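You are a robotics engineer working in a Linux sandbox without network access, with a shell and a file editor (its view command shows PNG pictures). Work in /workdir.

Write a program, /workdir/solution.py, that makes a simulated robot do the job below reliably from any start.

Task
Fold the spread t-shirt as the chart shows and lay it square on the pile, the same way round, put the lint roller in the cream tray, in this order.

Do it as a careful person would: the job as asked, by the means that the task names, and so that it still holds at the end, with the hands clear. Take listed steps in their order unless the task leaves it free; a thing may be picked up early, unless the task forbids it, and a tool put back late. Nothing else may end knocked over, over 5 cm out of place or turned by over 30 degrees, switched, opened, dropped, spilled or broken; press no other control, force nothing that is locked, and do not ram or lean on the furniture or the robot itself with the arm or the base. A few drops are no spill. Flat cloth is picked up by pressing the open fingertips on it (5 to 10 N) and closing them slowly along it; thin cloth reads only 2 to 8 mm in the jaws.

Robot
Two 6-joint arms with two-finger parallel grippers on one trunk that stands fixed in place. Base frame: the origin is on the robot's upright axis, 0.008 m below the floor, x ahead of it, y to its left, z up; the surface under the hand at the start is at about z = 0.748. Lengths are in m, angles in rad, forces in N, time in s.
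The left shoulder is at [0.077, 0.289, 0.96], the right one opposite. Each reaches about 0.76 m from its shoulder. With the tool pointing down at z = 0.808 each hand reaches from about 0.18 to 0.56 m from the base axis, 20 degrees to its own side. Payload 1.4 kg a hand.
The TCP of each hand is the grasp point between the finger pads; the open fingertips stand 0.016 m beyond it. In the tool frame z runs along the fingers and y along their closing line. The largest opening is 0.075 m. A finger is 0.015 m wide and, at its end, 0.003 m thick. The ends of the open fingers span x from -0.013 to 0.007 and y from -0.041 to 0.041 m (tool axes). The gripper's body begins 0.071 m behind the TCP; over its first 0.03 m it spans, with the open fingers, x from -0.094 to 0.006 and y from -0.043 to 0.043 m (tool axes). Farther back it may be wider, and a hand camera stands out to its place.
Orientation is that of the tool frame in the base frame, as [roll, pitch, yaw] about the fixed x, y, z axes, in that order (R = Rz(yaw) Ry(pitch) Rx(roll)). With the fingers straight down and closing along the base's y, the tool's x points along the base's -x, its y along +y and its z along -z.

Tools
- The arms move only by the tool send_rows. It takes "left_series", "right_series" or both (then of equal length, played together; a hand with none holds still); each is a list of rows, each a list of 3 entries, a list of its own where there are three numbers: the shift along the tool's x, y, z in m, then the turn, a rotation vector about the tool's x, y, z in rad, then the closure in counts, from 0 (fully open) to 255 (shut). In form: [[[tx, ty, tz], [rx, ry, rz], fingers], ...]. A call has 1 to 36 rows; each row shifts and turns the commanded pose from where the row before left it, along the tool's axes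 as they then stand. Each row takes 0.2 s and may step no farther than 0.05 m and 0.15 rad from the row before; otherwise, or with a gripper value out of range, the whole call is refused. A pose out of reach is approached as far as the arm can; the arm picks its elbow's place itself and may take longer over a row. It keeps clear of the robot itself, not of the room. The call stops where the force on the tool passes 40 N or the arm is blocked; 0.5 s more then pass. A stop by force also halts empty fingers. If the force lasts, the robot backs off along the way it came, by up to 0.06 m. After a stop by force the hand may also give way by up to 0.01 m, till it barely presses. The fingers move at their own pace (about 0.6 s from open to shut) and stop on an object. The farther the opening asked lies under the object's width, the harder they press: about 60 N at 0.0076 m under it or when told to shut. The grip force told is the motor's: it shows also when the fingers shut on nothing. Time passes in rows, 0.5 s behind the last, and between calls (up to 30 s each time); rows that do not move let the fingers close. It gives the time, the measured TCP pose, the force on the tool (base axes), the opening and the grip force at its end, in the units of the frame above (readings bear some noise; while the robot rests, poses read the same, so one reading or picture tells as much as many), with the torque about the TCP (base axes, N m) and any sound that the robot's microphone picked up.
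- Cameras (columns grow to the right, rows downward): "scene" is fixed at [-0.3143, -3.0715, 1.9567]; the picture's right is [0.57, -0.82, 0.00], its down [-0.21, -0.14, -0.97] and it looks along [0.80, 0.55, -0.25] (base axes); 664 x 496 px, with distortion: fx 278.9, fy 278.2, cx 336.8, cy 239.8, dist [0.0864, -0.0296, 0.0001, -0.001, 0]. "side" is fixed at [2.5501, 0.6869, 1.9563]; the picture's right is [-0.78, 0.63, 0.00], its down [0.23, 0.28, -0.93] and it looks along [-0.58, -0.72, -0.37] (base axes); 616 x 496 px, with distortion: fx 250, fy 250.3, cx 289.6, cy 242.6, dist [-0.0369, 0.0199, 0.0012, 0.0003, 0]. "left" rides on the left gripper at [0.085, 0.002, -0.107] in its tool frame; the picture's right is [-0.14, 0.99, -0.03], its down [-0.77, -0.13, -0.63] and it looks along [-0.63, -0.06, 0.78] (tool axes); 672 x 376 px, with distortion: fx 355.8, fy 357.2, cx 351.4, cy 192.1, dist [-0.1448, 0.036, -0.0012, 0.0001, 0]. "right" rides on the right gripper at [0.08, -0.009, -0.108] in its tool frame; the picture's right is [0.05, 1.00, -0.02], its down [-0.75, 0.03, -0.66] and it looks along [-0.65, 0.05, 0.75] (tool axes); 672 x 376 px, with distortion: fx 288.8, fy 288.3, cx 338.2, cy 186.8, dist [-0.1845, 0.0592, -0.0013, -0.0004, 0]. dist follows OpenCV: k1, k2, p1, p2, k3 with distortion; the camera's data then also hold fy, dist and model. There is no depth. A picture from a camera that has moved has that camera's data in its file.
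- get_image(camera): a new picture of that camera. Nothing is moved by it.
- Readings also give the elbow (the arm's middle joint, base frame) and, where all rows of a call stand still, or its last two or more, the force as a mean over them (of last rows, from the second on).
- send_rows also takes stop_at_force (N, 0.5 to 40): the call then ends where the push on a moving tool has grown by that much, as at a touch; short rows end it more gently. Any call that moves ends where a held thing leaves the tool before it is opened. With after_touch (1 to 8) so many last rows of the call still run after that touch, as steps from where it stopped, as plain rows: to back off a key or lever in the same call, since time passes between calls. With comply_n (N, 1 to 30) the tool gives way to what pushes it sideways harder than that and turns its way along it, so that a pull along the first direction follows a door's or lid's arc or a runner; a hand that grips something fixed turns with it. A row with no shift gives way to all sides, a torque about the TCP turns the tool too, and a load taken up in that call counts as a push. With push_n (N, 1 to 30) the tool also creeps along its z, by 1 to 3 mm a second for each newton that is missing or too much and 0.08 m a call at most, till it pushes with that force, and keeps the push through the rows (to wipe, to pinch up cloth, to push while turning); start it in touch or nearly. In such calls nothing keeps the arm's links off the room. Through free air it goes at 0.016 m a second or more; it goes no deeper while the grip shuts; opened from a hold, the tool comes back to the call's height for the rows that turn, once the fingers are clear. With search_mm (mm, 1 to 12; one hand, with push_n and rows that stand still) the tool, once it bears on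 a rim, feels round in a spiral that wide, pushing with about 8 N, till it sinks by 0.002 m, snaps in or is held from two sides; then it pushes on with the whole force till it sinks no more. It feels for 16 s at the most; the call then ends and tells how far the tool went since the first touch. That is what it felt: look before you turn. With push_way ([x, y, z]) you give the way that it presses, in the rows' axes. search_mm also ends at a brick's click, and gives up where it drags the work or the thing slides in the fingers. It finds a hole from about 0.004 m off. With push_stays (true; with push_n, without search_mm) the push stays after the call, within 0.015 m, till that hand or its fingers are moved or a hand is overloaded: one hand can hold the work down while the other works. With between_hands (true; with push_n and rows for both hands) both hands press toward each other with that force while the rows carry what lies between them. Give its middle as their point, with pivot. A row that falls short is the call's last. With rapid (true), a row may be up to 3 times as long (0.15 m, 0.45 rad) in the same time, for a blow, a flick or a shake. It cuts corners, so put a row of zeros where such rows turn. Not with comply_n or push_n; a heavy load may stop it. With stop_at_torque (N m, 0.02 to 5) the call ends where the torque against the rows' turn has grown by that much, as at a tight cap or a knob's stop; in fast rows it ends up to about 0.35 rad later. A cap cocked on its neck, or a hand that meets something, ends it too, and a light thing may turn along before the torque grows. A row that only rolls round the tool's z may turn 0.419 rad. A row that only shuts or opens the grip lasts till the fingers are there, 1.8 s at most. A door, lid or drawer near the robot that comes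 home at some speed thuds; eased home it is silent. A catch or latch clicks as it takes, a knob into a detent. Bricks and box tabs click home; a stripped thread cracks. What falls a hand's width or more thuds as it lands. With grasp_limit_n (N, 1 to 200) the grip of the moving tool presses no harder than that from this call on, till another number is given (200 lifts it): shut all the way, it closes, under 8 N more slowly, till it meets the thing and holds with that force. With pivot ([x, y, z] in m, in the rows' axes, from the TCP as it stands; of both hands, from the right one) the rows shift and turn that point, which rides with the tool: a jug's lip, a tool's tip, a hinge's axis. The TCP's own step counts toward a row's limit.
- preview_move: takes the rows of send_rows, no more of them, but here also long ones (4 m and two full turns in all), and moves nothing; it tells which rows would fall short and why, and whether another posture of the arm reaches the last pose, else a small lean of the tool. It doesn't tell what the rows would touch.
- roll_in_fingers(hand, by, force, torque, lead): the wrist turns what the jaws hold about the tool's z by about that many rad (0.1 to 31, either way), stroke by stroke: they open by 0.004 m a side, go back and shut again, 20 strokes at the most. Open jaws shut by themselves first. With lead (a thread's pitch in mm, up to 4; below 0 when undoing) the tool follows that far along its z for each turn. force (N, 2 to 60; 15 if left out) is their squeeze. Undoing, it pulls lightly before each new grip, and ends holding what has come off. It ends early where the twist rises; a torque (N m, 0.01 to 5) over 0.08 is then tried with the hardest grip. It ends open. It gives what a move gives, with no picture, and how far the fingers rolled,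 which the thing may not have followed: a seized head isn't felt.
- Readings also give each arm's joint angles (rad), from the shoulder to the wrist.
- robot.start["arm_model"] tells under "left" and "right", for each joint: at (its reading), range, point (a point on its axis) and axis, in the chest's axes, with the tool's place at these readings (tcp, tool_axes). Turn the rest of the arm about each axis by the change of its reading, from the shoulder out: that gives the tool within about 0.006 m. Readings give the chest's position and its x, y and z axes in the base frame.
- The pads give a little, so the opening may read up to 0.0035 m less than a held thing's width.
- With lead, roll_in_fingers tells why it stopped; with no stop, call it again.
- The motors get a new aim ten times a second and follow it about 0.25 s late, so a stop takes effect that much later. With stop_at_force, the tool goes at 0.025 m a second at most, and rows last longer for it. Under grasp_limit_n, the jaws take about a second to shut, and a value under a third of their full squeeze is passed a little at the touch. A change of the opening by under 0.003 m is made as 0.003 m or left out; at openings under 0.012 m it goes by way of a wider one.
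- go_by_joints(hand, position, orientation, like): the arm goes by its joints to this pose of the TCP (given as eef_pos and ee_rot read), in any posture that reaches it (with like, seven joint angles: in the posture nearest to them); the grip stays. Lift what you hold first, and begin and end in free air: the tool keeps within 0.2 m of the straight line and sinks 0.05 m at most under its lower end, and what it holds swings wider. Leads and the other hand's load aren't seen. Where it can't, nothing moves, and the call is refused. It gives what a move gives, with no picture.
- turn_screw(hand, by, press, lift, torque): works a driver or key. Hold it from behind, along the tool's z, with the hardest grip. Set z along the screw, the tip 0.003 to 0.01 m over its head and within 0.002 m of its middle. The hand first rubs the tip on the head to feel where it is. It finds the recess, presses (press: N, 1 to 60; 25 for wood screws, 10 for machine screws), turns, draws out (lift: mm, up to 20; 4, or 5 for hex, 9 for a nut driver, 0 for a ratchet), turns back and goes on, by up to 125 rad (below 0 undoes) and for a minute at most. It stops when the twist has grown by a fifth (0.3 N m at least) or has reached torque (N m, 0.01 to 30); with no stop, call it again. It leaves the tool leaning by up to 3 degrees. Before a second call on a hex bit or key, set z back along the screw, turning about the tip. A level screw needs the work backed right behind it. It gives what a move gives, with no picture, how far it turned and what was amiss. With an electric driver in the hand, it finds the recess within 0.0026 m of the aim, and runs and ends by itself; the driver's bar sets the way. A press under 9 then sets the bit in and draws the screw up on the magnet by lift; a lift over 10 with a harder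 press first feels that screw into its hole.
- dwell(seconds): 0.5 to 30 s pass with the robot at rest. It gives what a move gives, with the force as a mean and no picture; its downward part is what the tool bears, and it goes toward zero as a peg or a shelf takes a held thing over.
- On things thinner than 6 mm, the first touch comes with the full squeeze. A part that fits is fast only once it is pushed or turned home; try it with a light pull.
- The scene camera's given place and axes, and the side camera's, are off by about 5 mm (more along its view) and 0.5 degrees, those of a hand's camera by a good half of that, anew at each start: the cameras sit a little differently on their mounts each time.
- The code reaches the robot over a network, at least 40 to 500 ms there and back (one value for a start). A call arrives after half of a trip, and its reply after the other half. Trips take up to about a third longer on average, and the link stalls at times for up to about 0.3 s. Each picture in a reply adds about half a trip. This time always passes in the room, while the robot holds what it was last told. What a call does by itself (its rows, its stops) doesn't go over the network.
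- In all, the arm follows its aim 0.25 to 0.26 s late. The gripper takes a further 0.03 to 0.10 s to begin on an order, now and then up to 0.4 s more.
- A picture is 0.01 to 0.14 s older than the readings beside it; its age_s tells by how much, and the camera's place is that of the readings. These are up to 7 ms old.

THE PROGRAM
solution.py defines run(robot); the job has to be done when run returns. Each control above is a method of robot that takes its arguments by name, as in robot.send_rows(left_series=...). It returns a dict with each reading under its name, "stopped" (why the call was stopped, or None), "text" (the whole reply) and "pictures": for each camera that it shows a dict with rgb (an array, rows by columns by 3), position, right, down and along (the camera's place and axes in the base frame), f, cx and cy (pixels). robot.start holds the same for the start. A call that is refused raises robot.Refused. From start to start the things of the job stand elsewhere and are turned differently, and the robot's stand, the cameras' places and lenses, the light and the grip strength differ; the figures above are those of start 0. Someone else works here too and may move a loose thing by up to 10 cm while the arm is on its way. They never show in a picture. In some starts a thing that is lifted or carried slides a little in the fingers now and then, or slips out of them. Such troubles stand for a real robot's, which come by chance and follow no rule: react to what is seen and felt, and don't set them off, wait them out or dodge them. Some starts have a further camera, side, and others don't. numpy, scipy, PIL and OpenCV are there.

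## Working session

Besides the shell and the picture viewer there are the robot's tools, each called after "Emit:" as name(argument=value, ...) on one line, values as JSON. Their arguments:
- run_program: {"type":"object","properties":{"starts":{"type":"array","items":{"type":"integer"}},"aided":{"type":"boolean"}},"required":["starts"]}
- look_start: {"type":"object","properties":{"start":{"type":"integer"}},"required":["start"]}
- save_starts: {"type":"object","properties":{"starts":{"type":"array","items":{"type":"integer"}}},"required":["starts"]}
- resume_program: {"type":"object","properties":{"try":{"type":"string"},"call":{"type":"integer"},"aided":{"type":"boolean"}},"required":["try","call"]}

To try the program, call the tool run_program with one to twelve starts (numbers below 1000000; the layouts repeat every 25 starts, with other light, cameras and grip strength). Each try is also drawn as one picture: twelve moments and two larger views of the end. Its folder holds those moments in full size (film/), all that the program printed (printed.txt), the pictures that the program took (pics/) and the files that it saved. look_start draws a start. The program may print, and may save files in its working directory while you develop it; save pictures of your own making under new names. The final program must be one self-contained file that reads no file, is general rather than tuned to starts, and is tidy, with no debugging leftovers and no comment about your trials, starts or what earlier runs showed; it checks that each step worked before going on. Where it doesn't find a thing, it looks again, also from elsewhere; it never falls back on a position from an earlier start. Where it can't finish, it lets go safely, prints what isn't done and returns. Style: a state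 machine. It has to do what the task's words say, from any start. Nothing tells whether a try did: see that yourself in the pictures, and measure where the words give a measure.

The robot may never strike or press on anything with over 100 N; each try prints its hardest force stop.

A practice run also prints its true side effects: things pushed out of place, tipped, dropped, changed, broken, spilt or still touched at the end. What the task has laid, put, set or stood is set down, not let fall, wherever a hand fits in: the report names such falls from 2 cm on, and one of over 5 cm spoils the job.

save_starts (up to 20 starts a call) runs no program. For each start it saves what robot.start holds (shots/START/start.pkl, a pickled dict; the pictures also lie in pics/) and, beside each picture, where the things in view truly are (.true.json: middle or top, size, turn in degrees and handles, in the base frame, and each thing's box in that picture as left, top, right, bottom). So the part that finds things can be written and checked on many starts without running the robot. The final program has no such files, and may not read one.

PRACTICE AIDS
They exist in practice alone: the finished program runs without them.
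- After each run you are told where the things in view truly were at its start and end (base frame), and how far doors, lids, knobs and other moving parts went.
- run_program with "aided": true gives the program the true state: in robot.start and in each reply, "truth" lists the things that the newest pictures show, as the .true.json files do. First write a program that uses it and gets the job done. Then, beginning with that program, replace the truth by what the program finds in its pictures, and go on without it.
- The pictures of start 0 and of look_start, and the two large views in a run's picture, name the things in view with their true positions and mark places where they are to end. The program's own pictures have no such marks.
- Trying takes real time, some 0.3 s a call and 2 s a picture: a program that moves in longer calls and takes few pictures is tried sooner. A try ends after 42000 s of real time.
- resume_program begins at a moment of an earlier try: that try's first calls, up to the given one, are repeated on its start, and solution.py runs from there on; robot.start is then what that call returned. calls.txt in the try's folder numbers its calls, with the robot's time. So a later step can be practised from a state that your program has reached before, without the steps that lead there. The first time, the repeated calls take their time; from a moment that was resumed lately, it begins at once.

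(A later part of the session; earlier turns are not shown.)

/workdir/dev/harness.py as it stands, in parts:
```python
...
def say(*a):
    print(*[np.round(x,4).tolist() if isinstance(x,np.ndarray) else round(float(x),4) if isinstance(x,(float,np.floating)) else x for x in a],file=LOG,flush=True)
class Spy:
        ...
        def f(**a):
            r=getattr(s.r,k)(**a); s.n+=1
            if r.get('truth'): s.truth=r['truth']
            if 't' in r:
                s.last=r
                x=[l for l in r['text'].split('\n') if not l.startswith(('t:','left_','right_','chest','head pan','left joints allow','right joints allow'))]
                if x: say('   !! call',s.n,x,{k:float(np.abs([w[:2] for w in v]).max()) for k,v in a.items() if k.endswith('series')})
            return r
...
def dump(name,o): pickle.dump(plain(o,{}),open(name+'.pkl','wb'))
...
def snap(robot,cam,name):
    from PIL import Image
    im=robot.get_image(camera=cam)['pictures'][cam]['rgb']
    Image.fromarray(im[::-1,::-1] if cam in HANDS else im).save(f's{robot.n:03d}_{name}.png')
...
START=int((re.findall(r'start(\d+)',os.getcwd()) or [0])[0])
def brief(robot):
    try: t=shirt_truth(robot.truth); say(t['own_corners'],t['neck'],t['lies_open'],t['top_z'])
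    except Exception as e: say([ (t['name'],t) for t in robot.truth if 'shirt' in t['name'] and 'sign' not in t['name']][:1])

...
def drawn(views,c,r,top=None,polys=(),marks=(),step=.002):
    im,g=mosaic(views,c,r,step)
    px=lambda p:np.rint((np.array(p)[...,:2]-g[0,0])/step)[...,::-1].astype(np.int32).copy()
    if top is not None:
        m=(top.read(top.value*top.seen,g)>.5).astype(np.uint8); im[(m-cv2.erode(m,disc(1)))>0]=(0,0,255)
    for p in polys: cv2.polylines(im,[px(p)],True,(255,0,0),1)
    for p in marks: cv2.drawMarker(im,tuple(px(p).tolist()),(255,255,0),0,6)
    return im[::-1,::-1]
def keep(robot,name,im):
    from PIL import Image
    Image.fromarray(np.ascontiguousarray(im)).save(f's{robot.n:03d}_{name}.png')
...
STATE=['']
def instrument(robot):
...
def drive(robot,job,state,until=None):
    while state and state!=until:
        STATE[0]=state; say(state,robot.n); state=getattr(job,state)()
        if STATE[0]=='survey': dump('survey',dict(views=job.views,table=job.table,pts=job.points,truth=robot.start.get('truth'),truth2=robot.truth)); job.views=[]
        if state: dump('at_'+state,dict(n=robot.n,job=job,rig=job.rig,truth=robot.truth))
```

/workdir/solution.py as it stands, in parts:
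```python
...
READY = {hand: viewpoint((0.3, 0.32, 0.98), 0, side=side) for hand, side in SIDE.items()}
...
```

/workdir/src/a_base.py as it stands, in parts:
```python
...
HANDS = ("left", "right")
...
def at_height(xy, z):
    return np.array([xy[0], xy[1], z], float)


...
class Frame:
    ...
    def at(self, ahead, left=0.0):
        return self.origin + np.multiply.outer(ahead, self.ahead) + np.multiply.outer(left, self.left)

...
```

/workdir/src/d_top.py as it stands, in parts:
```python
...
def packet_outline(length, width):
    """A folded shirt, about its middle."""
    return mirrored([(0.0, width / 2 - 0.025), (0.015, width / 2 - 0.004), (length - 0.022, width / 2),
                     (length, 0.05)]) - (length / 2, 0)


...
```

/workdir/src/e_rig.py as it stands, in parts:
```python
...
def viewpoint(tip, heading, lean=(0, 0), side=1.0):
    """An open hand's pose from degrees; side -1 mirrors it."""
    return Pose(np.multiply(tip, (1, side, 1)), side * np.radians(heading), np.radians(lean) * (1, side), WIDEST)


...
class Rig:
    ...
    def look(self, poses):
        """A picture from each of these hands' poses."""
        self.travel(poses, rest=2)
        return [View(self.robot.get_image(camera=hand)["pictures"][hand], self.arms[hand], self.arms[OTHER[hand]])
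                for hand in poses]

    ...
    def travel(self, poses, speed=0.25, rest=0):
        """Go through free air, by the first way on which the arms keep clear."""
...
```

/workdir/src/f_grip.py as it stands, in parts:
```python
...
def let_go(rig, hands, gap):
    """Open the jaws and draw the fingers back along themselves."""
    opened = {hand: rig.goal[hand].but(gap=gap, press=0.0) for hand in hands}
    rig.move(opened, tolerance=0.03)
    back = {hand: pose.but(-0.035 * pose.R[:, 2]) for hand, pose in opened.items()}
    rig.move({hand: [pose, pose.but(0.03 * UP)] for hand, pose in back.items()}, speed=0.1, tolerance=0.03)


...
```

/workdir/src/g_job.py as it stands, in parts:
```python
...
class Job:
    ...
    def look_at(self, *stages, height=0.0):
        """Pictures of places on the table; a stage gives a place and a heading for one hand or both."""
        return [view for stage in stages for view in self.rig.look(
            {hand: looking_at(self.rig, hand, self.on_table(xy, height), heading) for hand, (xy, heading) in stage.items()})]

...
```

```bash
cd /workdir && cat src/g_job.py
```

```text
# ---------------------------------------------------------------- the job

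# Fingertip place, heading and lean (degrees) of the left hand; the right one mirrors them.
SURVEY = [((0.25, 0.22, 1.00), 0, (0, 0)), ((0.20, 0.20, 0.94), 20, (-15, 0)),
          ((0.30, 0.16, 0.94), 50, (10, -18)), ((0.42, 0.20, 0.97), 0, (2, 0)),
          ((0.46, 0.17, 0.89), -15, (25, -10)), ((0.44, 0.38, 0.92), -85, (15, 10)),
          ((0.30, 0.44, 0.98), -50, (0, 0)), ((0.24, 0.30, 0.98), -35, (15, 15))]

# The side folds' distance from the shirt's middle. It is less at the hem, so that the hem stays hidden.
AT_HEM, AT_COLLAR = 0.08, 0.096
BEND = 0.004        # the cloth that a side fold takes up
HEM_SHORT = 0.025   # how far short of the collar's tips the hem is laid
HEM_RISE = 0.11
BY_COLLAR = False
SAME = True
VEE = {"left": 0.43, "right": 0.43}
FACING = 15


class Job:
    """The states of the job. Each does one step, checks it, and names the next state."""

    def __init__(self, robot):
        self.rig = Rig(robot)
        self.arms = self.rig.arms
        self.views = []

    def on_table(self, xy, height=0.0):
        return at_height(xy, self.table + height)

    def standing(self, xy, heading, gap):
        """The pose with both open fingertips on the table."""
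        return Pose(self.on_table(xy), heading, gap=gap, level=1.0)

    def look_at(self, *stages, height=0.0):
        """Pictures of places on the table; a stage gives a place and a heading for one hand or both."""
        return [view for stage in stages for view in self.rig.look(
            {hand: looking_at(self.rig, hand, self.on_table(xy, height), heading) for hand, (xy, heading) in stage.items()})]

    def see_flat(self, views, shape, sizes, frame, spread):
        top = TopView(views, self.on_table(frame.at(0.22), 0.003), 0.42)
        frame, sizes, share = top.find(shape, sizes, frame.heading, spread)
        if share < 0.6:
            raise Trouble("the shirt doesn't lie in the shape that it should")
        return top, frame, sizes

    def see_lengthwise(self, shape, sizes, headings):
        frame = self.shirt
        views = self.look_at(*[{"left": (frame.at(0.35, -0.04), heading), "right": (frame.at(0.04, -0.04), heading)}
                               for heading in headings])
        return self.see_flat(views, shape, sizes, frame, 0.24)

    def see_packet(self, stages):
        views = self.look_at(*stages)
        top = TopView(views, self.on_table(self.packet.frame.origin, 0.012), 0.2, folded, 0.8)
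        frame, sizes, share = top.find(packet_outline, (0.225, 0.185), self.packet.frame.heading, 0.4)
        if share < 0.6:
            raise Trouble("the folded shirt doesn't lie in the shape that it should")
        self.packet = Packet(frame, sizes, self.table + 0.025)
        return top

    def survey(self):
        """Look round with both hands, and learn from the pictures where the hands and the table truly are."""
        self.views = [view for pose in SURVEY
                      for view in self.rig.look({hand: viewpoint(*pose, side) for hand, side in SIDE.items()})]
        points = calibrate(self.arms, self.views)
        flat = points[(np.abs(points - (0.5, 0.2, 0.75)) < (0.25, 0.25, 0.1)).all(1)]
        flat = flat[np.abs(flat[:, 2] - np.median(flat[:, 2])) < 0.008]
        self.points, on_shirt = level(self.arms, self.views, points, flat)
        self.table = on_shirt - 0.004
        self.rig.table = self.table
        self.rig.take_goals()
        self.pile = find_pile(self.views, self.table, (0.4, -0.3), 0.32)
        self.shirt = self.see_flat(self.views, shirt_outline, [1.0], Frame((0.3, 0.2), 0.1), 0.8)[1]
        nearest = min(self.shirt.at(*shirt_outline().T)[:, 0].min(), self.pile.frame.origin[0] - self.pile.length / 2)
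        self.near = max(0.265, nearest - 0.05)
        return "turn_face_down"

    def turn_face_down(self):
        """Lift the shirt along one side's fold line and lay it face down, that side and its sleeve folded in."""
        rig, shirt = self.rig, self.shirt
        at_hem, at_shoulder = np.array([0.018, -AT_HEM - BEND]), np.array([0.402, -AT_COLLAR - BEND])
        poses = set_down(rig, {"left": self.standing(shirt.at(0.25, 0.1), shirt.heading, 0.05),
                               "right": self.standing(shirt.at(*at_hem), shirt.heading, 0.038)})
        pinch(rig, {"right": poses["right"]})
        poses = {"left": poses["left"].but(press=4.0), "right": poses["right"].but(0.008 * UP, gap=0.0, level=0.0)}
        rig.move({"left": [poses["left"].but(press=0.0), poses["left"]], "right": poses["right"]}, speed=0.06)
        handy = Frame((self.near + 0.01, 0.08), np.radians(30)).moved(*-at_hem)
        rig.move({hand: [pose.riding(shirt, shirt.toward(handy, share)) for share in np.linspace(0.2, 1, 5)]
                  for hand, pose in poses.items()}, speed=0.11, tolerance=0.01)
        let_go(rig, ["left"], 0.05)

        views = self.look_at({"left": (handy.at(0.39, -0.05), handy.heading)})
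        top = TopView(views, self.on_table(handy.at(0.3), 0.003), 0.32)
        self.shirt = shirt = top.fit(shirt_outline, [1.0], handy, lambda ahead, left: ahead > 0.24)[0]
        edge = top.edge_near(shirt.at(at_shoulder[0] + 0.017, at_shoulder[1]), shirt.ahead, 0.012)
        pinch(rig, set_down(rig, {"left": self.standing(edge - 0.017 * shirt.ahead, shirt.heading, 0.038)}))

        held = {hand: pose.above(self.table + 0.012) for hand, pose in rig.goal.items()}
        span = rig.tip("left")[:2] - rig.tip("right")[:2]
        first, last = heading_of(span), QUARTER + heading_of(at_shoulder - at_hem)

        def line(corner, heading):
            tips = {"right": corner, "left": corner + at_height(way(heading), 0) * norm(span)}
            return {hand: Pose(tips[hand], heading) for hand in HANDS}

        def out(distance, height):
            return self.on_table((min(self.near + distance, 0.59), 0.035), height)

        start, slant = held["right"].tip, 1.35
        stages = [held] + [line(start + (out(0.18, 0.375) - start) * (*[ease(1.3 * s - 0.3)] * 2, min(1, 1.4 * s)),
                                first + (slant - first) * ease(1.15 * s - 0.1)) for s in np.linspace(0.1, 1, 10)]
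        rig.move(by_hand(stages + [line(out(distance, 0.375), slant) for distance in (0.25, 0.32)]), rest=1, tolerance=0.01)
        laying = [(0.3, 0.265), (0.19, 0.155), (0.09, 0.06), (0.05, 0.025), (0.01, 0.015)]
        rig.move(by_hand([line(out(*place), last) for place in laying]), speed=0.14, tolerance=0.01)
        check_hold(rig, HANDS)
        let_go(rig, HANDS, 0.04)
        self.shirt = Frame(out(0.0, 0.0), QUARTER).moved(-at_hem[0], -AT_HEM)
        return "fold_far_side"

    def fold_far_side(self):
        """Fold the other side and its sleeve in, by the hem's corner and the cuff."""
        rig = self.rig
        top, shirt, (at_hem, at_collar) = self.see_lengthwise(half_folded_outline, (AT_HEM, AT_COLLAR), (0.0, QUARTER))
        cuff = [shirt.at(*corner * (1, -1)) for corner in (SLEEVE_TIP, CUFF_END)]
        inward = {"left": left_of(unit(cuff[0] - cuff[1])), "right": shirt.left}
        hem = top.edge_near(shirt.at(0.0, 0.025 - HEM_CORNER[1]), -shirt.ahead)
        edges = {"left": cuff[0] + 0.03 * unit(cuff[1] - cuff[0]), "right": hem + 0.018 * shirt.ahead - 0.025 * shirt.left}
        spots = {hand: top.edge_near(edges[hand], -inward[hand]) + 0.026 * inward[hand] for hand in HANDS}
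        held = take_edge(rig, {hand: self.standing(spots[hand], heading_of(-left_of(inward[hand])), 0.044)
                               for hand in HANDS}, inward)
        crease = (shirt.at(0.0, (at_hem - 3 * AT_HEM) / 2 - BEND), shirt.at(NECK[0], (at_collar - 3 * AT_COLLAR) / 2 - BEND))
        ends = {hand: Pose(self.on_table(reflected(spots[hand], *crease), 0.02), QUARTER + turn, 0.8 * way(turn))
                for hand, turn in (("left", 0.2), ("right", 0.0))}
        rig.move({hand: turning_over(held[hand], ends[hand], 0.33 * norm(ends[hand].tip - held[hand].tip))
                  for hand in HANDS}, speed=0.12, rest=1, tolerance=0.01)
        check_hold(rig, HANDS)
        let_go(rig, HANDS, 0.025)
        self.shirt = shirt
        return "fold_hem"

    def fold_hem(self):
        """Bring the hem up to the collar."""
        rig = self.rig
        top, strip, (_, _, length) = self.see_lengthwise(strip_outline, (2 * AT_HEM, 2 * AT_COLLAR, NECK[0]), (QUARTER, 0.0))
        depth, heading = 0.028, strip.heading - QUARTER
        spot = top.edge_near(strip.origin, -strip.ahead, 0.012) + depth * strip.ahead
        held = take_edge(rig, {"left": self.standing(spot, heading, 0.046)}, {"left": strip.ahead},
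                         {"right": READY["right"]})
        end = Pose(self.on_table(strip.at(length - HEM_SHORT - depth), 0.03), heading, -0.9 * strip.ahead)
        rig.move({"left": turning_over(held["left"], end, HEM_RISE)}, speed=0.13, rest=1)
        check_hold(rig, ["left"])
        let_go(rig, ["left"], 0.03)
        self.packet = Packet(strip.moved(length - 0.112), (0.225, 0.185), self.table + 0.025)
        return "swing_round"

    def swing_round(self):
        """Slide the packet round under the left hand till both hands can take it."""
        rig = self.rig
        self.see_packet([{"left": (self.packet.frame.origin, heading)} for heading in (QUARTER, 0.0, -QUARTER)])
        lying, handy = self.packet.frame, Frame((self.near + (0.18 if BY_COLLAR else 0.11), 0.11), np.radians(180 + FACING))
        bear_down(rig, set_down(rig, {"left": self.standing(lying.origin, np.radians(-75), 0.07).but(0.004 * UP)}), 4.0)
        rig.move({"left": [rig.goal["left"].riding(lying, lying.toward(handy, share)) for share in np.linspace(0.1, 1, 10)]},
                 speed=0.1, tolerance=0.01)
        let_go(rig, ["left"], 0.07)
        self.packet.frame = handy
        return "stack"

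    def stack(self):
        """Lift the packet by one end, and lay it on the pile with its other face up."""
        rig, pile = self.rig, self.pile
        middle = self.packet.frame.origin
        top = self.see_packet([{"left": (middle + (dx, 0), heading)} for dx, heading in ((0.04, 1.2), (-0.02, -0.2), (0.04, -QUARTER))])
        packet = self.packet
        facing = packet.frame.moved(0.0, turn=-np.pi)
        end, depth, half = (-1, 0.04, 0.06) if BY_COLLAR else (1, 0.027, packet.width / 2 - 0.028)

        def pair(frame, z, gap=0.0):
            return {hand: Pose(at_height(frame.at(0.0, side * half), z), frame.heading - (1 if SAME else side) * QUARTER,
                               -side * VEE[hand] * frame.left, gap, level=float(gap > 0))
                    for hand, side in SIDE.items()}

        grip = facing.moved(end * (packet.length / 2 - depth))
        take_edge(rig, pair(grip, self.table + 0.001, depth + 0.026), dict.fromkeys(HANDS, -end * facing.ahead))
        lifting = [(0.0, 0.02), (0.015, 0.09), (0.06, 0.17), (0.08, 0.28)]
        stages = [pair(grip.moved(-end * back), self.table + height) for back, height in lifting]
        laying = [(0.125, 0.235), (0.125, 0.19), (0.08, 0.14), (0.0, 0.08), (-0.05, 0.04), (depth - 0.02 - packet.length / 2, 0.02)]
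        stages += [pair(grip.moved(-end * 0.08).toward(pile.frame.moved(end * 0.125), share), pile.top + 0.235) for share in (0.33, 0.67)]
        stages += [pair(pile.frame.moved(end * ahead), pile.top + height) for ahead, height in laying]
        rig.move(by_hand(stages[:7]), speed=0.13, tolerance=0.01)
        self.peek("hang")
        rig.move(by_hand(stages[7:]), speed=0.1, tolerance=0.01)
        check_hold(rig, HANDS)
        let_go(rig, HANDS, 0.06)
        return None
```

```bash
cd /workdir && cat dev/harness.py dev/build.sh dev/all.sh dev/sim.py dev/lib.py dev/ed.py
```

```text
import pickle, os, time
LOG=open('log.txt','w')
def say(*a):
    print(*[np.round(x,4).tolist() if isinstance(x,np.ndarray) else round(float(x),4) if isinstance(x,(float,np.floating)) else x for x in a],file=LOG,flush=True)
class Spy:
    def __init__(s,robot,n=0): s.r=robot; s.start=robot.start; s.n=n; s.Refused=robot.Refused; s.truth=robot.start.get('truth'); s.last=robot.start
    def __getattr__(s,k):
        if k.startswith('__'): raise AttributeError(k)
        def f(**a):
            r=getattr(s.r,k)(**a); s.n+=1
            if r.get('truth'): s.truth=r['truth']
            if 't' in r:
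                s.last=r
                x=[l for l in r['text'].split('\n') if not l.startswith(('t:','left_','right_','chest','head pan','left joints allow','right joints allow'))]
                if x: say('   !! call',s.n,x,{k:float(np.abs([w[:2] for w in v]).max()) for k,v in a.items() if k.endswith('series')})
            return r
        return f
def plain(o,memo):
    if isinstance(o,Spy): return None
    if isinstance(o,dict): return {k:plain(v,memo) for k,v in o.items()}
    if isinstance(o,(list,tuple)): return type(o)(plain(v,memo) for v in o)
    if hasattr(o,'__dict__') and type(o).__name__ in globals():
        if id(o) not in memo:
            memo[id(o)]=d={'__cls':type(o).__name__}; d.update(plain(vars(o),memo))
        return memo[id(o)]
    return o
def unplain(o,memo):
    if isinstance(o,dict) and '__cls' in o:
        if id(o) not in memo:
            c=globals()[o['__cls']]; memo[id(o)]=x=c.__new__(c); x.__dict__.update({k:unplain(v,memo) for k,v in o.items() if k!='__cls'}); c is View and x.__dict__.update(paints={})
        return memo[id(o)]
    if isinstance(o,dict): return {k:unplain(v,memo) for k,v in o.items()}
    if isinstance(o,(list,tuple)): return type(o)(unplain(v,memo) for v in o)
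    return o
def dump(name,o): pickle.dump(plain(o,{}),open(name+'.pkl','wb'))
def undump(path): return unplain(pickle.load(open(path,'rb')),{})
def resume(robot,path):
    d=undump('/workdir/runs/'+path+'.pkl'); robot=Spy(robot,d['n']); d['rig'].robot=robot; d['rig'].free_air=.88; d['rig'].take_goals() if not hasattr(d['rig'].goal['left'],'lean') else 0; [a.low.__setitem__(2,.5) for a in d['rig'].arms.values()]; return robot,d
def shirt_truth(t): return [o for o in t if o['name']=='teal t-shirt'][0]
def snap(robot,cam,name):
    from PIL import Image
    im=robot.get_image(camera=cam)['pictures'][cam]['rgb']
    Image.fromarray(im[::-1,::-1] if cam in HANDS else im).save(f's{robot.n:03d}_{name}.png')
def run(robot):
    import traceback
    try: main(robot)
    except Exception as e: say('EXC',[(f.name,f.lineno) for f in traceback.extract_tb(e.__traceback__)][1:],repr(e))
def corners(robot):
    t=shirt_truth(robot.truth); return np.array(t['own_corners']+[t['neck']])[:,:2]
def save(robot,name,**k): dump(name,dict(n=robot.n,truth=robot.truth,**k)); say('saved',name,robot.n)
import re
START=int((re.findall(r'start(\d+)',os.getcwd()) or [0])[0])
def brief(robot):
    try: t=shirt_truth(robot.truth); say(t['own_corners'],t['neck'],t['lies_open'],t['top_z'])
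    except Exception as e: say([ (t['name'],t) for t in robot.truth if 'shirt' in t['name'] and 'sign' not in t['name']][:1])

def mosaic(views,c,r,step):
    n=int(2*r/step); g=np.array(c[:2])-r+step*np.indices((n,n)).transpose(1,2,0); P=np.dstack([g,np.full((n,n),c[2])]); S=0;Wt=1e-12
    for v in views:
        im,ok=v.sample(v.rgb,P); w=(ok*((v.p[2]-c[2])/np.linalg.norm(P-v.p,axis=2))**24)[...,None]; S=S+w*im; Wt=Wt+w
    return (S/Wt).astype(np.uint8),g
def drawn(views,c,r,top=None,polys=(),marks=(),step=.002):
    im,g=mosaic(views,c,r,step)
    px=lambda p:np.rint((np.array(p)[...,:2]-g[0,0])/step)[...,::-1].astype(np.int32).copy()
    if top is not None:
        m=(top.read(top.value*top.seen,g)>.5).astype(np.uint8); im[(m-cv2.erode(m,disc(1)))>0]=(0,0,255)
    for p in polys: cv2.polylines(im,[px(p)],True,(255,0,0),1)
    for p in marks: cv2.drawMarker(im,tuple(px(p).tolist()),(255,255,0),0,6)
    return im[::-1,::-1]
def keep(robot,name,im):
    from PIL import Image
    Image.fromarray(np.ascontiguousarray(im)).save(f's{robot.n:03d}_{name}.png')
def grips(rig,name,poses=None): say(name,[(h,rig.arms[h].opening,np.round(1e3*(rig.tip(h)-P.tip),1).tolist()) for h,P in (poses or rig.goal).items()])

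def wrap_after(owner,name,after):
    get=(lambda:owner[name]) if isinstance(owner,dict) else (lambda:getattr(owner,name)); f=get()
    def g(*a,**k):
        r=f(*a,**k); after(r,*a,**k); return r
    owner.__setitem__(name,g) if isinstance(owner,dict) else setattr(owner,name,g)
STATE=['']
def instrument(robot):
    def init(r,self,views,centre,reach,*a,**k): self._dev=(views,centre,reach)
    wrap_after(TopView,'__init__',init)
    def fit(r,self,shape,*a,**k):
        F,s,q=r; say(' fit',shape.__name__[:6],F.origin.round(3),round(np.degrees(F.heading),1),s.round(3),round(q,2)); V,c,reach=self._dev
        P=F.at(*shape(*s).T); m=(P.min(0)+P.max(0))/2; rr=np.ptp(P,axis=0).max()/2+.035
        keep(robot,STATE[0]+'-'+shape.__name__[:4],drawn(V,at_height(m,c[2]),rr,None,[P],step=rr/170))
    wrap_after(TopView,'fit',fit)
    wrap_after(Rig,'shut',lambda r,self,hands,f:say(' shut',[(h[0],round(1e3*self.arms[h].opening,1),np.round(1e3*(self.tip(h)-self.goal[h].tip)).astype(int).tolist()) for h in hands]))
    wrap_after(Job,'look_at',lambda r,self,*a,**k:dump(f'v{robot.n:03d}_{STATE[0]}',dict(views=r,table=self.table,truth=robot.truth)))
    Job.peek=lambda self,name:(snap(robot,'scene',name),brief(robot))
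def drive(robot,job,state,until=None):
    while state and state!=until:
        STATE[0]=state; say(state,robot.n); state=getattr(job,state)()
        if STATE[0]=='survey': dump('survey',dict(views=job.views,table=job.table,pts=job.points,truth=robot.start.get('truth'),truth2=robot.truth)); job.views=[]
        if state: dump('at_'+state,dict(n=robot.n,job=job,rig=job.rig,truth=robot.truth))
#!/bin/bash
cd /workdir; cat src/*.py dev/harness.py "$@" > solution.py; python3 -m py_compile solution.py; date
#!/bin/bash
# all.sh cols scale glob [runprefix]   logs and snaps of all starts of the latest run
rm -f /tmp/a.png; cd /workdir; n=${4:-$(ls runs | tail -1 | cut -c1-3)}; date
for r in $(ls -dv runs/${n}_*); do echo "== $r"; grep -v '^saved' $r/log.txt | cut -c1-${W:-200} | tail -${T:-40}; done
[ -n "$3" ] && python3 dev/mont.py $1 $2 $(for r in $(ls -dv runs/${n}_*); do for g in $3; do ls $r/s*_$g.png 2>/dev/null; done; done)
"""Offline kinematic dry run of the job on the 25 layouts, with perception replaced by expectation."""
from lib import *
import json,lib
from multiprocessing import Pool
def layout(s):
    T={}
    for f in glob.glob(f'/workdir/shots/{s}/pics/*.true.json'):
        j=json.load(open(f)); j=j if isinstance(j,list) else j.get('things',j)
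        for t in j:
            if t['name'] not in T or t.get('top_z',0)>T[t['name']].get('top_z',0): T[t['name']]=t
    return T
HEAD=json.load(open('/workdir/dev/heads.json')) if os.path.exists('/workdir/dev/heads.json') else {}
class Top:
    def __init__(s,*a,**k): pass
    def edge_near(s,p,*a): return p
    def fit(s,shape,sizes,frame,*a): return frame,np.array(sizes),1
def one(s,verbose=False):
    T=layout(s); log=[]
    class R: start=pickle.load(open(f'/workdir/shots/{s}/start.pkl','rb'))
    job=Job(R); rig=job.rig; rows=[0]; worst=[0]
    def send(plan):
        rows[0]+=len(plan)+4
        for step in plan:
            for hand,(pose,q) in step.items():
                a=rig.arms[hand]; a.aim_joints=a.joints=q; a.gap=pose.gap; a.opening=max(pose.gap,.004); rig.goal[hand]=pose
        jump=max([np.abs(a[h][1]-b[h][1]).max() for a,b in zip(plan,plan[1:]) for h in a]+[0]); worst[0]=max(worst[0],jump)
        if verbose: print('  rows',len(plan),f'{jump:.2f}',*[f"{h[0]} {G.tip.round(3)} h{np.degrees(G.heading):.0f} {np.degrees(G.lean).round()} m{1e3*norm(G.tip-rig.goal[h].tip):.0f}" for h in HANDS for G in [Pose.of(*rig.arms[h].tip_pose(rig.arms[h].joints),0)] if plan and h in plan[0]])
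    rig.send=send; rig.call=lambda *a,**k:None; rig.look=lambda poses,*a,**k:(rig.travel({**(a[0] if a else {}),**poses},rest=2),[])[1]
    lib.TopView=Top; job.peek=lambda n:None
    job.see_flat=lambda v,shape,sizes,frame,spread:(Top(),frame,np.array(sizes)); job.see_packet=lambda st:(job.look_at(*st),Top())[1]
    t=T['teal t-shirt']; C=np.array(t['own_corners']+[t['neck']]); job.table=C[0,2]-.002; C=C[:,:2]; job.shirt=Frame(C[:2].mean(0),heading_of(C[4]-C[:2].mean(0))); rig.table=job.table
    t=T['folded teal t-shirt']; C=np.array(t['corners'])[:,:2]; E=np.roll(C,-1,0)-C; k=np.linalg.norm(E,axis=1).argmin()
    job.pile=Packet(Frame(t['centre'],HEAD.get(str(s),heading_of(C.mean(0)-C[k]-E[k]/2))),(.226,.186),job.table+.05)
    job.near=max(.265,min(job.shirt.at(*shirt_outline().T)[:,0].min(),job.pile.frame.origin[0]-.113)-.05)
    if 'patch' in globals(): patch(job,T)
    state='survey'; t0=time.process_time()
    try:
        for pose in SURVEY: rig.look({hand: viewpoint(*pose, side) for hand, side in SIDE.items()})
        state='turn_face_down'
        while state:
            if verbose: print(state)
            state=getattr(job,state)()
        res='ok'
    except Trouble as e:
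        import traceback; res=f"{state} {[f.lineno for f in traceback.extract_tb(e.__traceback__) if 'job' in f.filename]} {e}"
    return f'{s} near {job.near:.3f} pile {job.pile.frame.origin.round(2)} {np.degrees(job.pile.frame.heading):.0f} t {rows[0]*.2:.0f} jump {worst[0]:.2f} cpu {time.process_time()-t0:.0f} {res}'
if __name__=='__main__':
    for a in sys.argv[1:]:
        if '=' in a: exec(a,vars(lib))
    if sys.argv[1:] and sys.argv[1].isdigit(): print(one(int(sys.argv[1]),True))
    else:
        R=Pool(2).map(one,range(25)); bad=[r for r in R if not r.endswith('ok')]; print(len(bad),'bad',*[r for r in R if r.endswith('ok')][:1],*bad[:6],sep='\n')
import glob,os,sys
os.environ['OMP_NUM_THREADS']='1'
os.chdir('/tmp')
for f in sorted(glob.glob('/workdir/src/*.py'))+['/workdir/dev/harness.py']: exec(compile(open(f).read(),f,'exec'))
LOG=sys.stdout
from PIL import Image
np.set_printoptions(suppress=True,precision=3,linewidth=200)
def sheet(ims,cols):
    ims=list(ims); h=max(i.shape[0] for i in ims); w=max(i.shape[1] for i in ims); M=np.zeros((h*-(-len(ims)//cols),w*cols,3),np.uint8)
    for k,i in enumerate(ims): M[k//cols*h:k//cols*h+i.shape[0],k%cols*w:k%cols*w+i.shape[1]]=i
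    Image.fromarray(M).save('/tmp/a.png')
def sub(p,*pairs):
    s=open(p).read()
    for a,b in zip(pairs[::2],pairs[1::2]):
        assert a in s,a
        s=s.replace(a,b)
    open(p,'w').write(s)
def between(p,a,b,new):
    s=open(p).read(); i=s.index(a); j=s.index(b,i) if b else len(s); open(p,'w').write(s[:i]+new+s[j:])
```

```bash
cd /workdir && cat > dev/e15.py <<'EOF'

VAR={1:(.08,.11,False),5:(.088,.11,False),7:(.08,.07,False),9:(.088,.15,False),10:(.08,.11,True),12:(.088,.11,True),
     15:(.088,.07,True),20:(.08,.15,True),21:(.08,.15,False),23:(.088,.07,False),0:(.08,.07,True),3:(.088,.15,True)}
def main(robot):
    global AT_HEM,HEM_RISE,BY_COLLAR
    AT_HEM,HEM_RISE,BY_COLLAR=VAR[START]; say('variant',VAR[START])
    robot=Spy(robot); instrument(robot); job=Job(robot); rig=job.rig
    try: drive(robot,job,'survey')
    except Trouble as e:
        import traceback
        say('EXC',[(f.name,f.lineno) for f in traceback.extract_tb(e.__traceback__)][1:],repr(e)); snap(robot,'scene','fail'); let_go(rig,HANDS,.05)
    say('end',robot.n); STATE[0]='end'
    rig.travel(READY); snap(robot,'scene','end'); brief(robot)
    o=job.pile.frame.origin
    V=job.look_at(*[{'right':(o,h)} for h in (-1.2,0,1.2)],height=.06)
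    keep(robot,'final',drawn(V,at_height(o,job.pile.top+.012),.18,None,[job.pile.frame.at(*packet_outline(job.pile.length,job.pile.width).T)],step=.001))
    V=[v for p in [((0.30,-0.42,0.95),0),((0.42,-0.40,0.93),0),((0.36,-0.3,0.95),-80)] for v in rig.look({'right':viewpoint(*p)})]
    dump('extra',dict(views=V,table=job.table,truth=robot.truth))
EOF
dev/build.sh dev/e15.py; nproc
```

```text
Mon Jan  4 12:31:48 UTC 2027
2
```

Emit:
run_program(starts=[1,5,7,9,10,12,15,20,21,23,0,3], aided=true)

```text
start 1: the program ran to its end; ended at 221 s after 106 calls; force stops 0; side effects: none; picture: runs/024_start1/film.png
truly, at the start (base frame, m): teal t-shirt middle [0.557, 0.176, 0.748], its own corners (two of the hem, then the upper outer ends) [[0.33, 0.348, 0.747], [0.322, 0.015, 0.748], [0.666, -0.078, 0.748], [0.673, 0.425, 0.747]], the middle of its top edge [0.76, 0.172, 0.747], 100% lying open; lint roller middle [0.457, -0.43, 0.764], turned -65.0 degrees; tee tray top [0.639, -0.344, 0.75], turned -94.0 degrees; folded teal t-shirt middle [0.457, -0.232, 0.795]; folded teal t-shirt middle [0.451, -0.231, 0.775]; folded teal t-shirt middle [0.457, -0.237, 0.755]; cream tray middle [0.639, -0.344, 0.76], turned -94.0 degrees
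truly, at the end (base frame, m): teal t-shirt middle [0.451, -0.22, 0.816], its own corners (two of the hem, then the upper outer ends) [[0.54, -0.13, 0.783], [0.505, -0.278, 0.807], [0.516, -0.196, 0.821], [0.516, -0.199, 0.806]], the middle of its top edge [0.566, -0.263, 0.806], 32% lying open; lint roller middle [0.457, -0.43, 0.764], turned -65.0 degrees; tee tray top [0.639, -0.344, 0.75], turned -94.0 degrees; folded teal t-shirt middle [0.452, -0.232, 0.793]; folded teal t-shirt middle [0.45, -0.231, 0.774]; folded teal t-shirt middle [0.457, -0.237, 0.755]; cream tray middle [0.639, -0.344, 0.76], turned -94.0 degrees

start 5: the program ran to its end; ended at 114 s after 67 calls; force stops 0; side effects: none; picture: runs/024_start5/film.png
truly, at the start (base frame, m): teal t-shirt middle [0.49, 0.142, 0.749], its own corners (two of the hem, then the upper outer ends) [[0.261, 0.313, 0.748], [0.255, -0.02, 0.749], [0.6, -0.113, 0.749], [0.609, 0.392, 0.749]], the middle of its top edge [0.693, 0.138, 0.748], 100% lying open; lint roller middle [0.351, -0.447, 0.766], turned -79.0 degrees; tee tray top [0.564, -0.332, 0.751], turned -77.0 degrees; folded teal t-shirt middle [0.357, -0.245, 0.796]; folded teal t-shirt middle [0.351, -0.245, 0.776]; folded teal t-shirt middle [0.358, -0.25, 0.756]; cream tray middle [0.564, -0.332, 0.762], turned -77.0 degrees
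truly, at the end (base frame, m): teal t-shirt middle [0.396, 0.235, 0.751], its own corners (two of the hem, then the upper outer ends) [[0.5, 0.001, 0.748], [0.341, 0.012, 0.759], [0.432, 0.354, 0.755], [0.612, 0.332, 0.752]], the middle of its top edge [0.376, 0.432, 0.748], 76% lying open; lint roller middle [0.351, -0.447, 0.766], turned -79.0 degrees; tee tray top [0.564, -0.332, 0.751], turned -77.0 degrees; folded teal t-shirt middle [0.357, -0.245, 0.796]; folded teal t-shirt middle [0.351, -0.245, 0.776]; folded teal t-shirt middle [0.358, -0.25, 0.756]; cream tray middle [0.564, -0.332, 0.762], turned -77.0 degrees; folding chart middle [0.769, -0.246, 0.879], turned -88.0 degrees

start 7: the program ran to its end; ended at 190 s after 105 calls; force stops 0; side effects: none; picture: runs/024_start7/film.png
truly, at the start (base frame, m): teal t-shirt middle [0.518, 0.146, 0.751], its own corners (two of the hem, then the upper outer ends) [[0.326, 0.356, 0.751], [0.258, 0.03, 0.751], [0.579, -0.125, 0.752], [0.682, 0.369, 0.752]], the middle of its top edge [0.717, 0.104, 0.751], 100% lying open; lint roller middle [0.306, -0.452, 0.769], turned -91.0 degrees; tee tray top [0.497, -0.365, 0.753], turned -107.0 degrees; folded teal t-shirt middle [0.315, -0.295, 0.799]; folded teal t-shirt middle [0.309, -0.294, 0.778]; folded teal t-shirt middle [0.316, -0.299, 0.759]; cream tray middle [0.497, -0.365, 0.764], turned -107.0 degrees; folding chart middle [0.721, -0.283, 0.882], turned -94.0 degrees
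truly, at the end (base frame, m): teal t-shirt middle [0.393, 0.123, 0.761], its own corners (two of the hem, then the upper outer ends) [[0.3, 0.121, 0.758], [0.312, 0.098, 0.758], [0.33, 0.177, 0.754], [0.353, 0.056, 0.765]], the middle of its top edge [0.275, 0.108, 0.751], 26% lying open; lint roller middle [0.306, -0.452, 0.769], turned -91.0 degrees; tee tray top [0.497, -0.365, 0.753], turned -107.0 degrees; folded teal t-shirt middle [0.315, -0.295, 0.799]; folded teal t-shirt middle [0.309, -0.294, 0.778]; folded teal t-shirt middle [0.316, -0.299, 0.759]; cream tray middle [0.497, -0.365, 0.764], turned -107.0 degrees; folding chart middle [0.721, -0.283, 0.882], turned -94.0 degrees

start 9: the program ran to its end; ended at 209 s after 106 calls; force stops 0; side effects: none; picture: runs/024_start9/film.png
truly, at the start (base frame, m): teal t-shirt middle [0.447, 0.295, 0.743], its own corners (two of the hem, then the upper outer ends) [[0.17, 0.363, 0.743], [0.294, 0.054, 0.743], [0.647, 0.103, 0.744], [0.459, 0.572, 0.744]], the middle of its top edge [0.635, 0.37, 0.743], 100% lying open; lint roller middle [0.365, -0.348, 0.76], turned -66.0 degrees; tee tray top [0.541, -0.202, 0.745], turned -84.0 degrees; folded teal t-shirt middle [0.335, -0.158, 0.791]; folded teal t-shirt middle [0.33, -0.158, 0.771]; folded teal t-shirt middle [0.336, -0.163, 0.751]; cream tray middle [0.541, -0.202, 0.757], turned -84.0 degrees; folding chart middle [0.736, -0.218, 0.874], turned -77.0 degrees
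truly, at the end (base frame, m): teal t-shirt middle [0.333, -0.154, 0.811], its own corners (two of the hem, then the upper outer ends) [[0.41, -0.048, 0.791], [0.395, -0.239, 0.802], [0.445, -0.188, 0.801], [0.371, -0.187, 0.813]], the middle of its top edge [0.442, -0.116, 0.802], 33% lying open; lint roller middle [0.365, -0.348, 0.76], turned -66.0 degrees; tee tray top [0.541, -0.202, 0.745], turned -84.0 degrees; folded teal t-shirt middle [0.333, -0.158, 0.789]; folded teal t-shirt middle [0.33, -0.158, 0.769]; folded teal t-shirt middle [0.336, -0.163, 0.75]; cream tray middle [0.541, -0.202, 0.757], turned -84.0 degrees; folding chart middle [0.736, -0.218, 0.874], turned -77.0 degrees; small fig jam jar middle [0.403, -0.653, 0.769], turned -22.0 degrees; small pepper jelly jar middle [0.323, -0.676, 0.769], turned -110.0 degrees

start 10: the program ran to its end; ended at 213 s after 106 calls; force stops 0; side effects: none; picture: runs/024_start10/film.png
truly, at the start (base frame, m): teal t-shirt middle [0.538, 0.272, 0.745], its own corners (two of the hem, then the upper outer ends) [[0.287, 0.409, 0.744], [0.328, 0.079, 0.745], [0.682, 0.036, 0.745], [0.62, 0.537, 0.745]], the middle of its top edge [0.739, 0.297, 0.744], 100% lying open; lint roller middle [0.358, -0.396, 0.761], turned -115.0 degrees; tee tray top [0.603, -0.259, 0.746], turned -71.0 degrees; folded teal t-shirt middle [0.394, -0.17, 0.792]; folded teal t-shirt middle [0.388, -0.169, 0.772]; folded teal t-shirt middle [0.394, -0.175, 0.752]; cream tray middle [0.603, -0.259, 0.757], turned -71.0 degrees
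truly, at the end (base frame, m): teal t-shirt middle [0.374, -0.111, 0.797], its own corners (two of the hem, then the upper outer ends) [[0.389, 0.032, 0.759], [0.401, 0.008, 0.751], [0.394, -0.217, 0.803], [0.369, -0.043, 0.779]], the middle of its top edge [0.502, -0.175, 0.817], 34% lying open; lint roller middle [0.358, -0.396, 0.761], turned -115.0 degrees; tee tray top [0.603, -0.259, 0.746], turned -71.0 degrees; folded teal t-shirt middle [0.394, -0.168, 0.79]; folded teal t-shirt middle [0.388, -0.169, 0.77]; folded teal t-shirt middle [0.394, -0.175, 0.752]; cream tray middle [0.603, -0.259, 0.757], turned -71.0 degrees; small pepper jelly jar middle [0.392, -0.701, 0.772], turned -70.0 degrees

start 12: the program ran to its end; ended at 241 s after 106 calls; force stops 0; side effects: none; picture: runs/024_start12/film.png
truly, at the start (base frame, m): teal t-shirt middle [0.527, 0.153, 0.746], its own corners (two of the hem, then the upper outer ends) [[0.279, 0.296, 0.746], [0.313, -0.036, 0.746], [0.666, -0.086, 0.747], [0.615, 0.416, 0.747]], the middle of its top edge [0.728, 0.174, 0.745], 100% lying open; lint roller middle [0.442, -0.466, 0.764], turned -83.0 degrees; tee tray top [0.608, -0.383, 0.748], turned -83.0 degrees; folded teal t-shirt middle [0.409, -0.207, 0.794]; folded teal t-shirt middle [0.404, -0.208, 0.773]; folded teal t-shirt middle [0.411, -0.212, 0.754]; small fig jam jar middle [0.431, -0.785, 0.773], turned -28.0 degrees; small pepper jelly jar middle [0.314, -0.851, 0.773], turned -114.0 degrees
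truly, at the end (base frame, m): teal t-shirt middle [0.39, -0.23, 0.823], its own corners (two of the hem, then the upper outer ends) [[0.491, -0.149, 0.837], [0.363, -0.219, 0.844], [0.392, -0.288, 0.839], [0.404, -0.208, 0.828]], the middle of its top edge [0.471, -0.287, 0.813], 23% lying open; lint roller middle [0.442, -0.466, 0.764], turned -83.0 degrees; tee tray top [0.608, -0.383, 0.748], turned -83.0 degrees; folded teal t-shirt middle [0.409, -0.208, 0.792]; folded teal t-shirt middle [0.403, -0.208, 0.772]; folded teal t-shirt middle [0.411, -0.212, 0.753]; cream tray middle [0.608, -0.383, 0.758], turned -83.0 degrees

start 15: the program ran to its end; ended at 215 s after 106 calls; force stops 0; side effects: none; picture: runs/024_start15/film.png
truly, at the start (base frame, m): teal t-shirt middle [0.474, 0.208, 0.747], its own corners (two of the hem, then the upper outer ends) [[0.238, 0.369, 0.746], [0.247, 0.036, 0.747], [0.595, -0.041, 0.747], [0.582, 0.464, 0.747]], the middle of its top edge [0.676, 0.214, 0.746], 100% lying open; lint roller middle [0.334, -0.424, 0.766], turned -77.0 degrees; tee tray top [0.517, -0.263, 0.748], turned -87.0 degrees; folded teal t-shirt middle [0.313, -0.245, 0.794]; folded teal t-shirt middle [0.308, -0.245, 0.774]; folded teal t-shirt middle [0.314, -0.25, 0.754]; cream tray middle [0.517, -0.263, 0.758], turned -87.0 degrees; folding chart middle [0.725, -0.288, 0.877], turned -85.0 degrees
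truly, at the end (base frame, m): teal t-shirt middle [0.291, -0.269, 0.83], its own corners (two of the hem, then the upper outer ends) [[0.374, -0.197, 0.818], [0.293, -0.25, 0.841], [0.293, -0.31, 0.855], [0.319, -0.269, 0.807]], the middle of its top edge [0.354, -0.332, 0.823], 20% lying open; lint roller middle [0.334, -0.424, 0.766], turned -77.0 degrees; tee tray top [0.517, -0.263, 0.748], turned -87.0 degrees; folded teal t-shirt middle [0.313, -0.246, 0.793]; folded teal t-shirt middle [0.307, -0.245, 0.773]; folded teal t-shirt middle [0.314, -0.25, 0.754]; cream tray middle [0.517, -0.263, 0.758], turned -87.0 degrees; folding chart middle [0.725, -0.288, 0.877], turned -85.0 degrees

start 20: the program ran to its end; ended at 220 s after 105 calls; force stops 0; side effects: none; picture: runs/024_start20/film.png
truly, at the start (base frame, m): teal t-shirt middle [0.536, 0.228, 0.744], its own corners (two of the hem, then the upper outer ends) [[0.271, 0.333, 0.743], [0.352, 0.01, 0.744], [0.706, 0.01, 0.743], [0.587, 0.5, 0.744]], the middle of its top edge [0.733, 0.276, 0.743], 100% lying open; lint roller middle [0.434, -0.417, 0.76], turned -96.0 degrees; tee tray top [0.619, -0.265, 0.746], turned -71.0 degrees; folded teal t-shirt middle [0.397, -0.181, 0.791]; folded teal t-shirt middle [0.394, -0.186, 0.771]; folded teal t-shirt middle [0.401, -0.182, 0.751]; cream tray middle [0.619, -0.265, 0.757], turned -71.0 degrees
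truly, at the end (base frame, m): teal t-shirt middle [0.411, -0.189, 0.795], its own corners (two of the hem, then the upper outer ends) [[0.469, -0.031, 0.743], [0.524, -0.016, 0.752], [0.313, -0.246, 0.806], [0.33, -0.142, 0.819]], the middle of its top edge [0.339, -0.337, 0.743], 42% lying open; lint roller middle [0.434, -0.417, 0.76], turned -96.0 degrees; tee tray top [0.619, -0.265, 0.746], turned -71.0 degrees; folded teal t-shirt middle [0.397, -0.184, 0.789]; folded teal t-shirt middle [0.394, -0.187, 0.77]; folded teal t-shirt middle [0.402, -0.183, 0.751]; cream tray middle [0.619, -0.265, 0.757], turned -71.0 degrees

start 21: the program ran to its end; ended at 202 s after 106 calls; force stops 0; side effects: none; picture: runs/024_start21/film.png
truly, at the start (base frame, m): teal t-shirt middle [0.562, 0.276, 0.749], its own corners (two of the hem, then the upper outer ends) [[0.294, 0.375, 0.749], [0.383, 0.054, 0.749], [0.739, 0.063, 0.75], [0.604, 0.55, 0.75]], the middle of its top edge [0.757, 0.33, 0.749], 100% lying open; lint roller middle [0.386, -0.342, 0.765], turned -112.0 degrees; tee tray top [0.443, -0.468, 0.751], turned 8.0 degrees; folded teal t-shirt middle [0.432, -0.163, 0.797]; folded teal t-shirt middle [0.427, -0.163, 0.777]; folded teal t-shirt middle [0.433, -0.168, 0.757]; cream tray middle [0.443, -0.468, 0.762], turned 8.0 degrees; folding chart middle [0.746, -0.259, 0.88], turned -100.0 degrees
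truly, at the end (base frame, m): teal t-shirt middle [0.434, -0.155, 0.82], its own corners (two of the hem, then the upper outer ends) [[0.479, -0.036, 0.779], [0.478, -0.222, 0.808], [0.522, -0.172, 0.807], [0.505, -0.153, 0.81]], the middle of its top edge [0.554, -0.144, 0.802], 34% lying open; lint roller middle [0.386, -0.342, 0.765], turned -112.0 degrees; tee tray top [0.443, -0.468, 0.751], turned 8.0 degrees; folded teal t-shirt middle [0.431, -0.162, 0.795]; folded teal t-shirt middle [0.427, -0.162, 0.775]; folded teal t-shirt middle [0.434, -0.168, 0.756]; cream tray middle [0.443, -0.468, 0.762], turned 8.0 degrees; folding chart middle [0.746, -0.259, 0.88], turned -100.0 degrees

start 23: the program ran to its end; ended at 236 s after 106 calls; force stops 0; side effects: none; picture: runs/024_start23/film.png
truly, at the start (base frame, m): teal t-shirt middle [0.497, 0.225, 0.741], its own corners (two of the hem, then the upper outer ends) [[0.263, 0.39, 0.741], [0.266, 0.057, 0.741], [0.613, -0.026, 0.742], [0.609, 0.479, 0.742]], the middle of its top edge [0.699, 0.227, 0.741], 100% lying open; lint roller middle [0.303, -0.471, 0.758], turned -56.0 degrees; tee tray top [0.503, -0.319, 0.743], turned -107.0 degrees; folded teal t-shirt middle [0.325, -0.228, 0.789]; folded teal t-shirt middle [0.32, -0.226, 0.768]; folded teal t-shirt middle [0.325, -0.233, 0.749]; cream tray middle [0.503, -0.319, 0.753], turned -107.0 degrees; folding chart middle [0.727, -0.327, 0.872], turned -81.0 degrees
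truly, at the end (base frame, m): teal t-shirt middle [0.303, -0.223, 0.81], its own corners (two of the hem, then the upper outer ends) [[0.377, -0.182, 0.805], [0.347, -0.303, 0.813], [0.368, -0.178, 0.816], [0.368, -0.28, 0.8]], the middle of its top edge [0.427, -0.254, 0.8], 29% lying open; lint roller middle [0.303, -0.471, 0.758], turned -56.0 degrees; tee tray top [0.503, -0.319, 0.743], turned -107.0 degrees; folded teal t-shirt middle [0.323, -0.226, 0.786]; folded teal t-shirt middle [0.32, -0.225, 0.766]; folded teal t-shirt middle [0.325, -0.232, 0.748]; cream tray middle [0.503, -0.319, 0.753], turned -107.0 degrees; folding chart middle [0.727, -0.327, 0.872], turned -81.0 degrees

start 0: the program ran to its end; ended at 226 s after 106 calls; force stops 0; side effects: none; picture: runs/024_start0/film.png
truly, at the start (base frame, m): teal t-shirt middle [0.588, 0.255, 0.75], its own corners (two of the hem, then the upper outer ends) [[0.364, 0.431, 0.749], [0.35, 0.098, 0.75], [0.693, -0.001, 0.75], [0.713, 0.503, 0.75]], the middle of its top edge [0.791, 0.247, 0.749], 100% lying open; lint roller middle [0.413, -0.414, 0.768], turned -117.0 degrees; tee tray top [0.588, -0.28, 0.752], turned -91.0 degrees; folded teal t-shirt middle [0.389, -0.241, 0.797]; folded teal t-shirt middle [0.384, -0.238, 0.777]; folded teal t-shirt middle [0.388, -0.246, 0.757]; cream tray middle [0.588, -0.28, 0.763], turned -91.0 degrees
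truly, at the end (base frame, m): teal t-shirt middle [0.382, -0.186, 0.805], its own corners (two of the hem, then the upper outer ends) [[0.406, -0.009, 0.76], [0.426, -0.053, 0.749], [0.436, -0.204, 0.82], [0.436, -0.186, 0.807]], the middle of its top edge [0.482, -0.285, 0.816], 31% lying open; lint roller middle [0.413, -0.414, 0.768], turned -117.0 degrees; tee tray top [0.588, -0.28, 0.752], turned -91.0 degrees; folded teal t-shirt middle [0.388, -0.242, 0.796]; folded teal t-shirt middle [0.384, -0.238, 0.776]; folded teal t-shirt middle [0.387, -0.246, 0.757]; cream tray middle [0.588, -0.28, 0.763], turned -91.0 degrees; folding chart middle [0.766, -0.302, 0.88], turned -100.0 degrees

start 3: the program ran to its end; ended at 221 s after 106 calls; force stops 0; side effects: none; picture: runs/024_start3/film.png
truly, at the start (base frame, m): teal t-shirt middle [0.598, 0.209, 0.738], its own corners (two of the hem, then the upper outer ends) [[0.381, 0.394, 0.738], [0.353, 0.063, 0.738], [0.691, -0.052, 0.738], [0.733, 0.451, 0.739]], the middle of its top edge [0.8, 0.192, 0.737], 100% lying open; lint roller middle [0.441, -0.471, 0.756], turned -119.0 degrees; tee tray top [0.592, -0.354, 0.74], turned -105.0 degrees; folded teal t-shirt middle [0.395, -0.242, 0.785]; folded teal t-shirt middle [0.389, -0.242, 0.765]; folded teal t-shirt middle [0.396, -0.247, 0.746]; cream tray middle [0.592, -0.354, 0.752], turned -105.0 degrees; folding chart middle [0.775, -0.324, 0.868], turned -93.0 degrees
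truly, at the end (base frame, m): teal t-shirt middle [0.371, -0.208, 0.798], its own corners (two of the hem, then the upper outer ends) [[0.37, -0.045, 0.741], [0.414, -0.081, 0.737], [0.384, -0.197, 0.827], [0.368, -0.163, 0.812]], the middle of its top edge [0.48, -0.241, 0.806], 30% lying open; lint roller middle [0.441, -0.471, 0.756], turned -119.0 degrees; tee tray top [0.592, -0.354, 0.74], turned -105.0 degrees; folded teal t-shirt middle [0.394, -0.243, 0.784]; folded teal t-shirt middle [0.389, -0.242, 0.764]; folded teal t-shirt middle [0.396, -0.247, 0.745]; cream tray middle [0.592, -0.354, 0.752], turned -105.0 degrees; folding chart middle [0.775, -0.324, 0.868], turned -93.0 degrees
```

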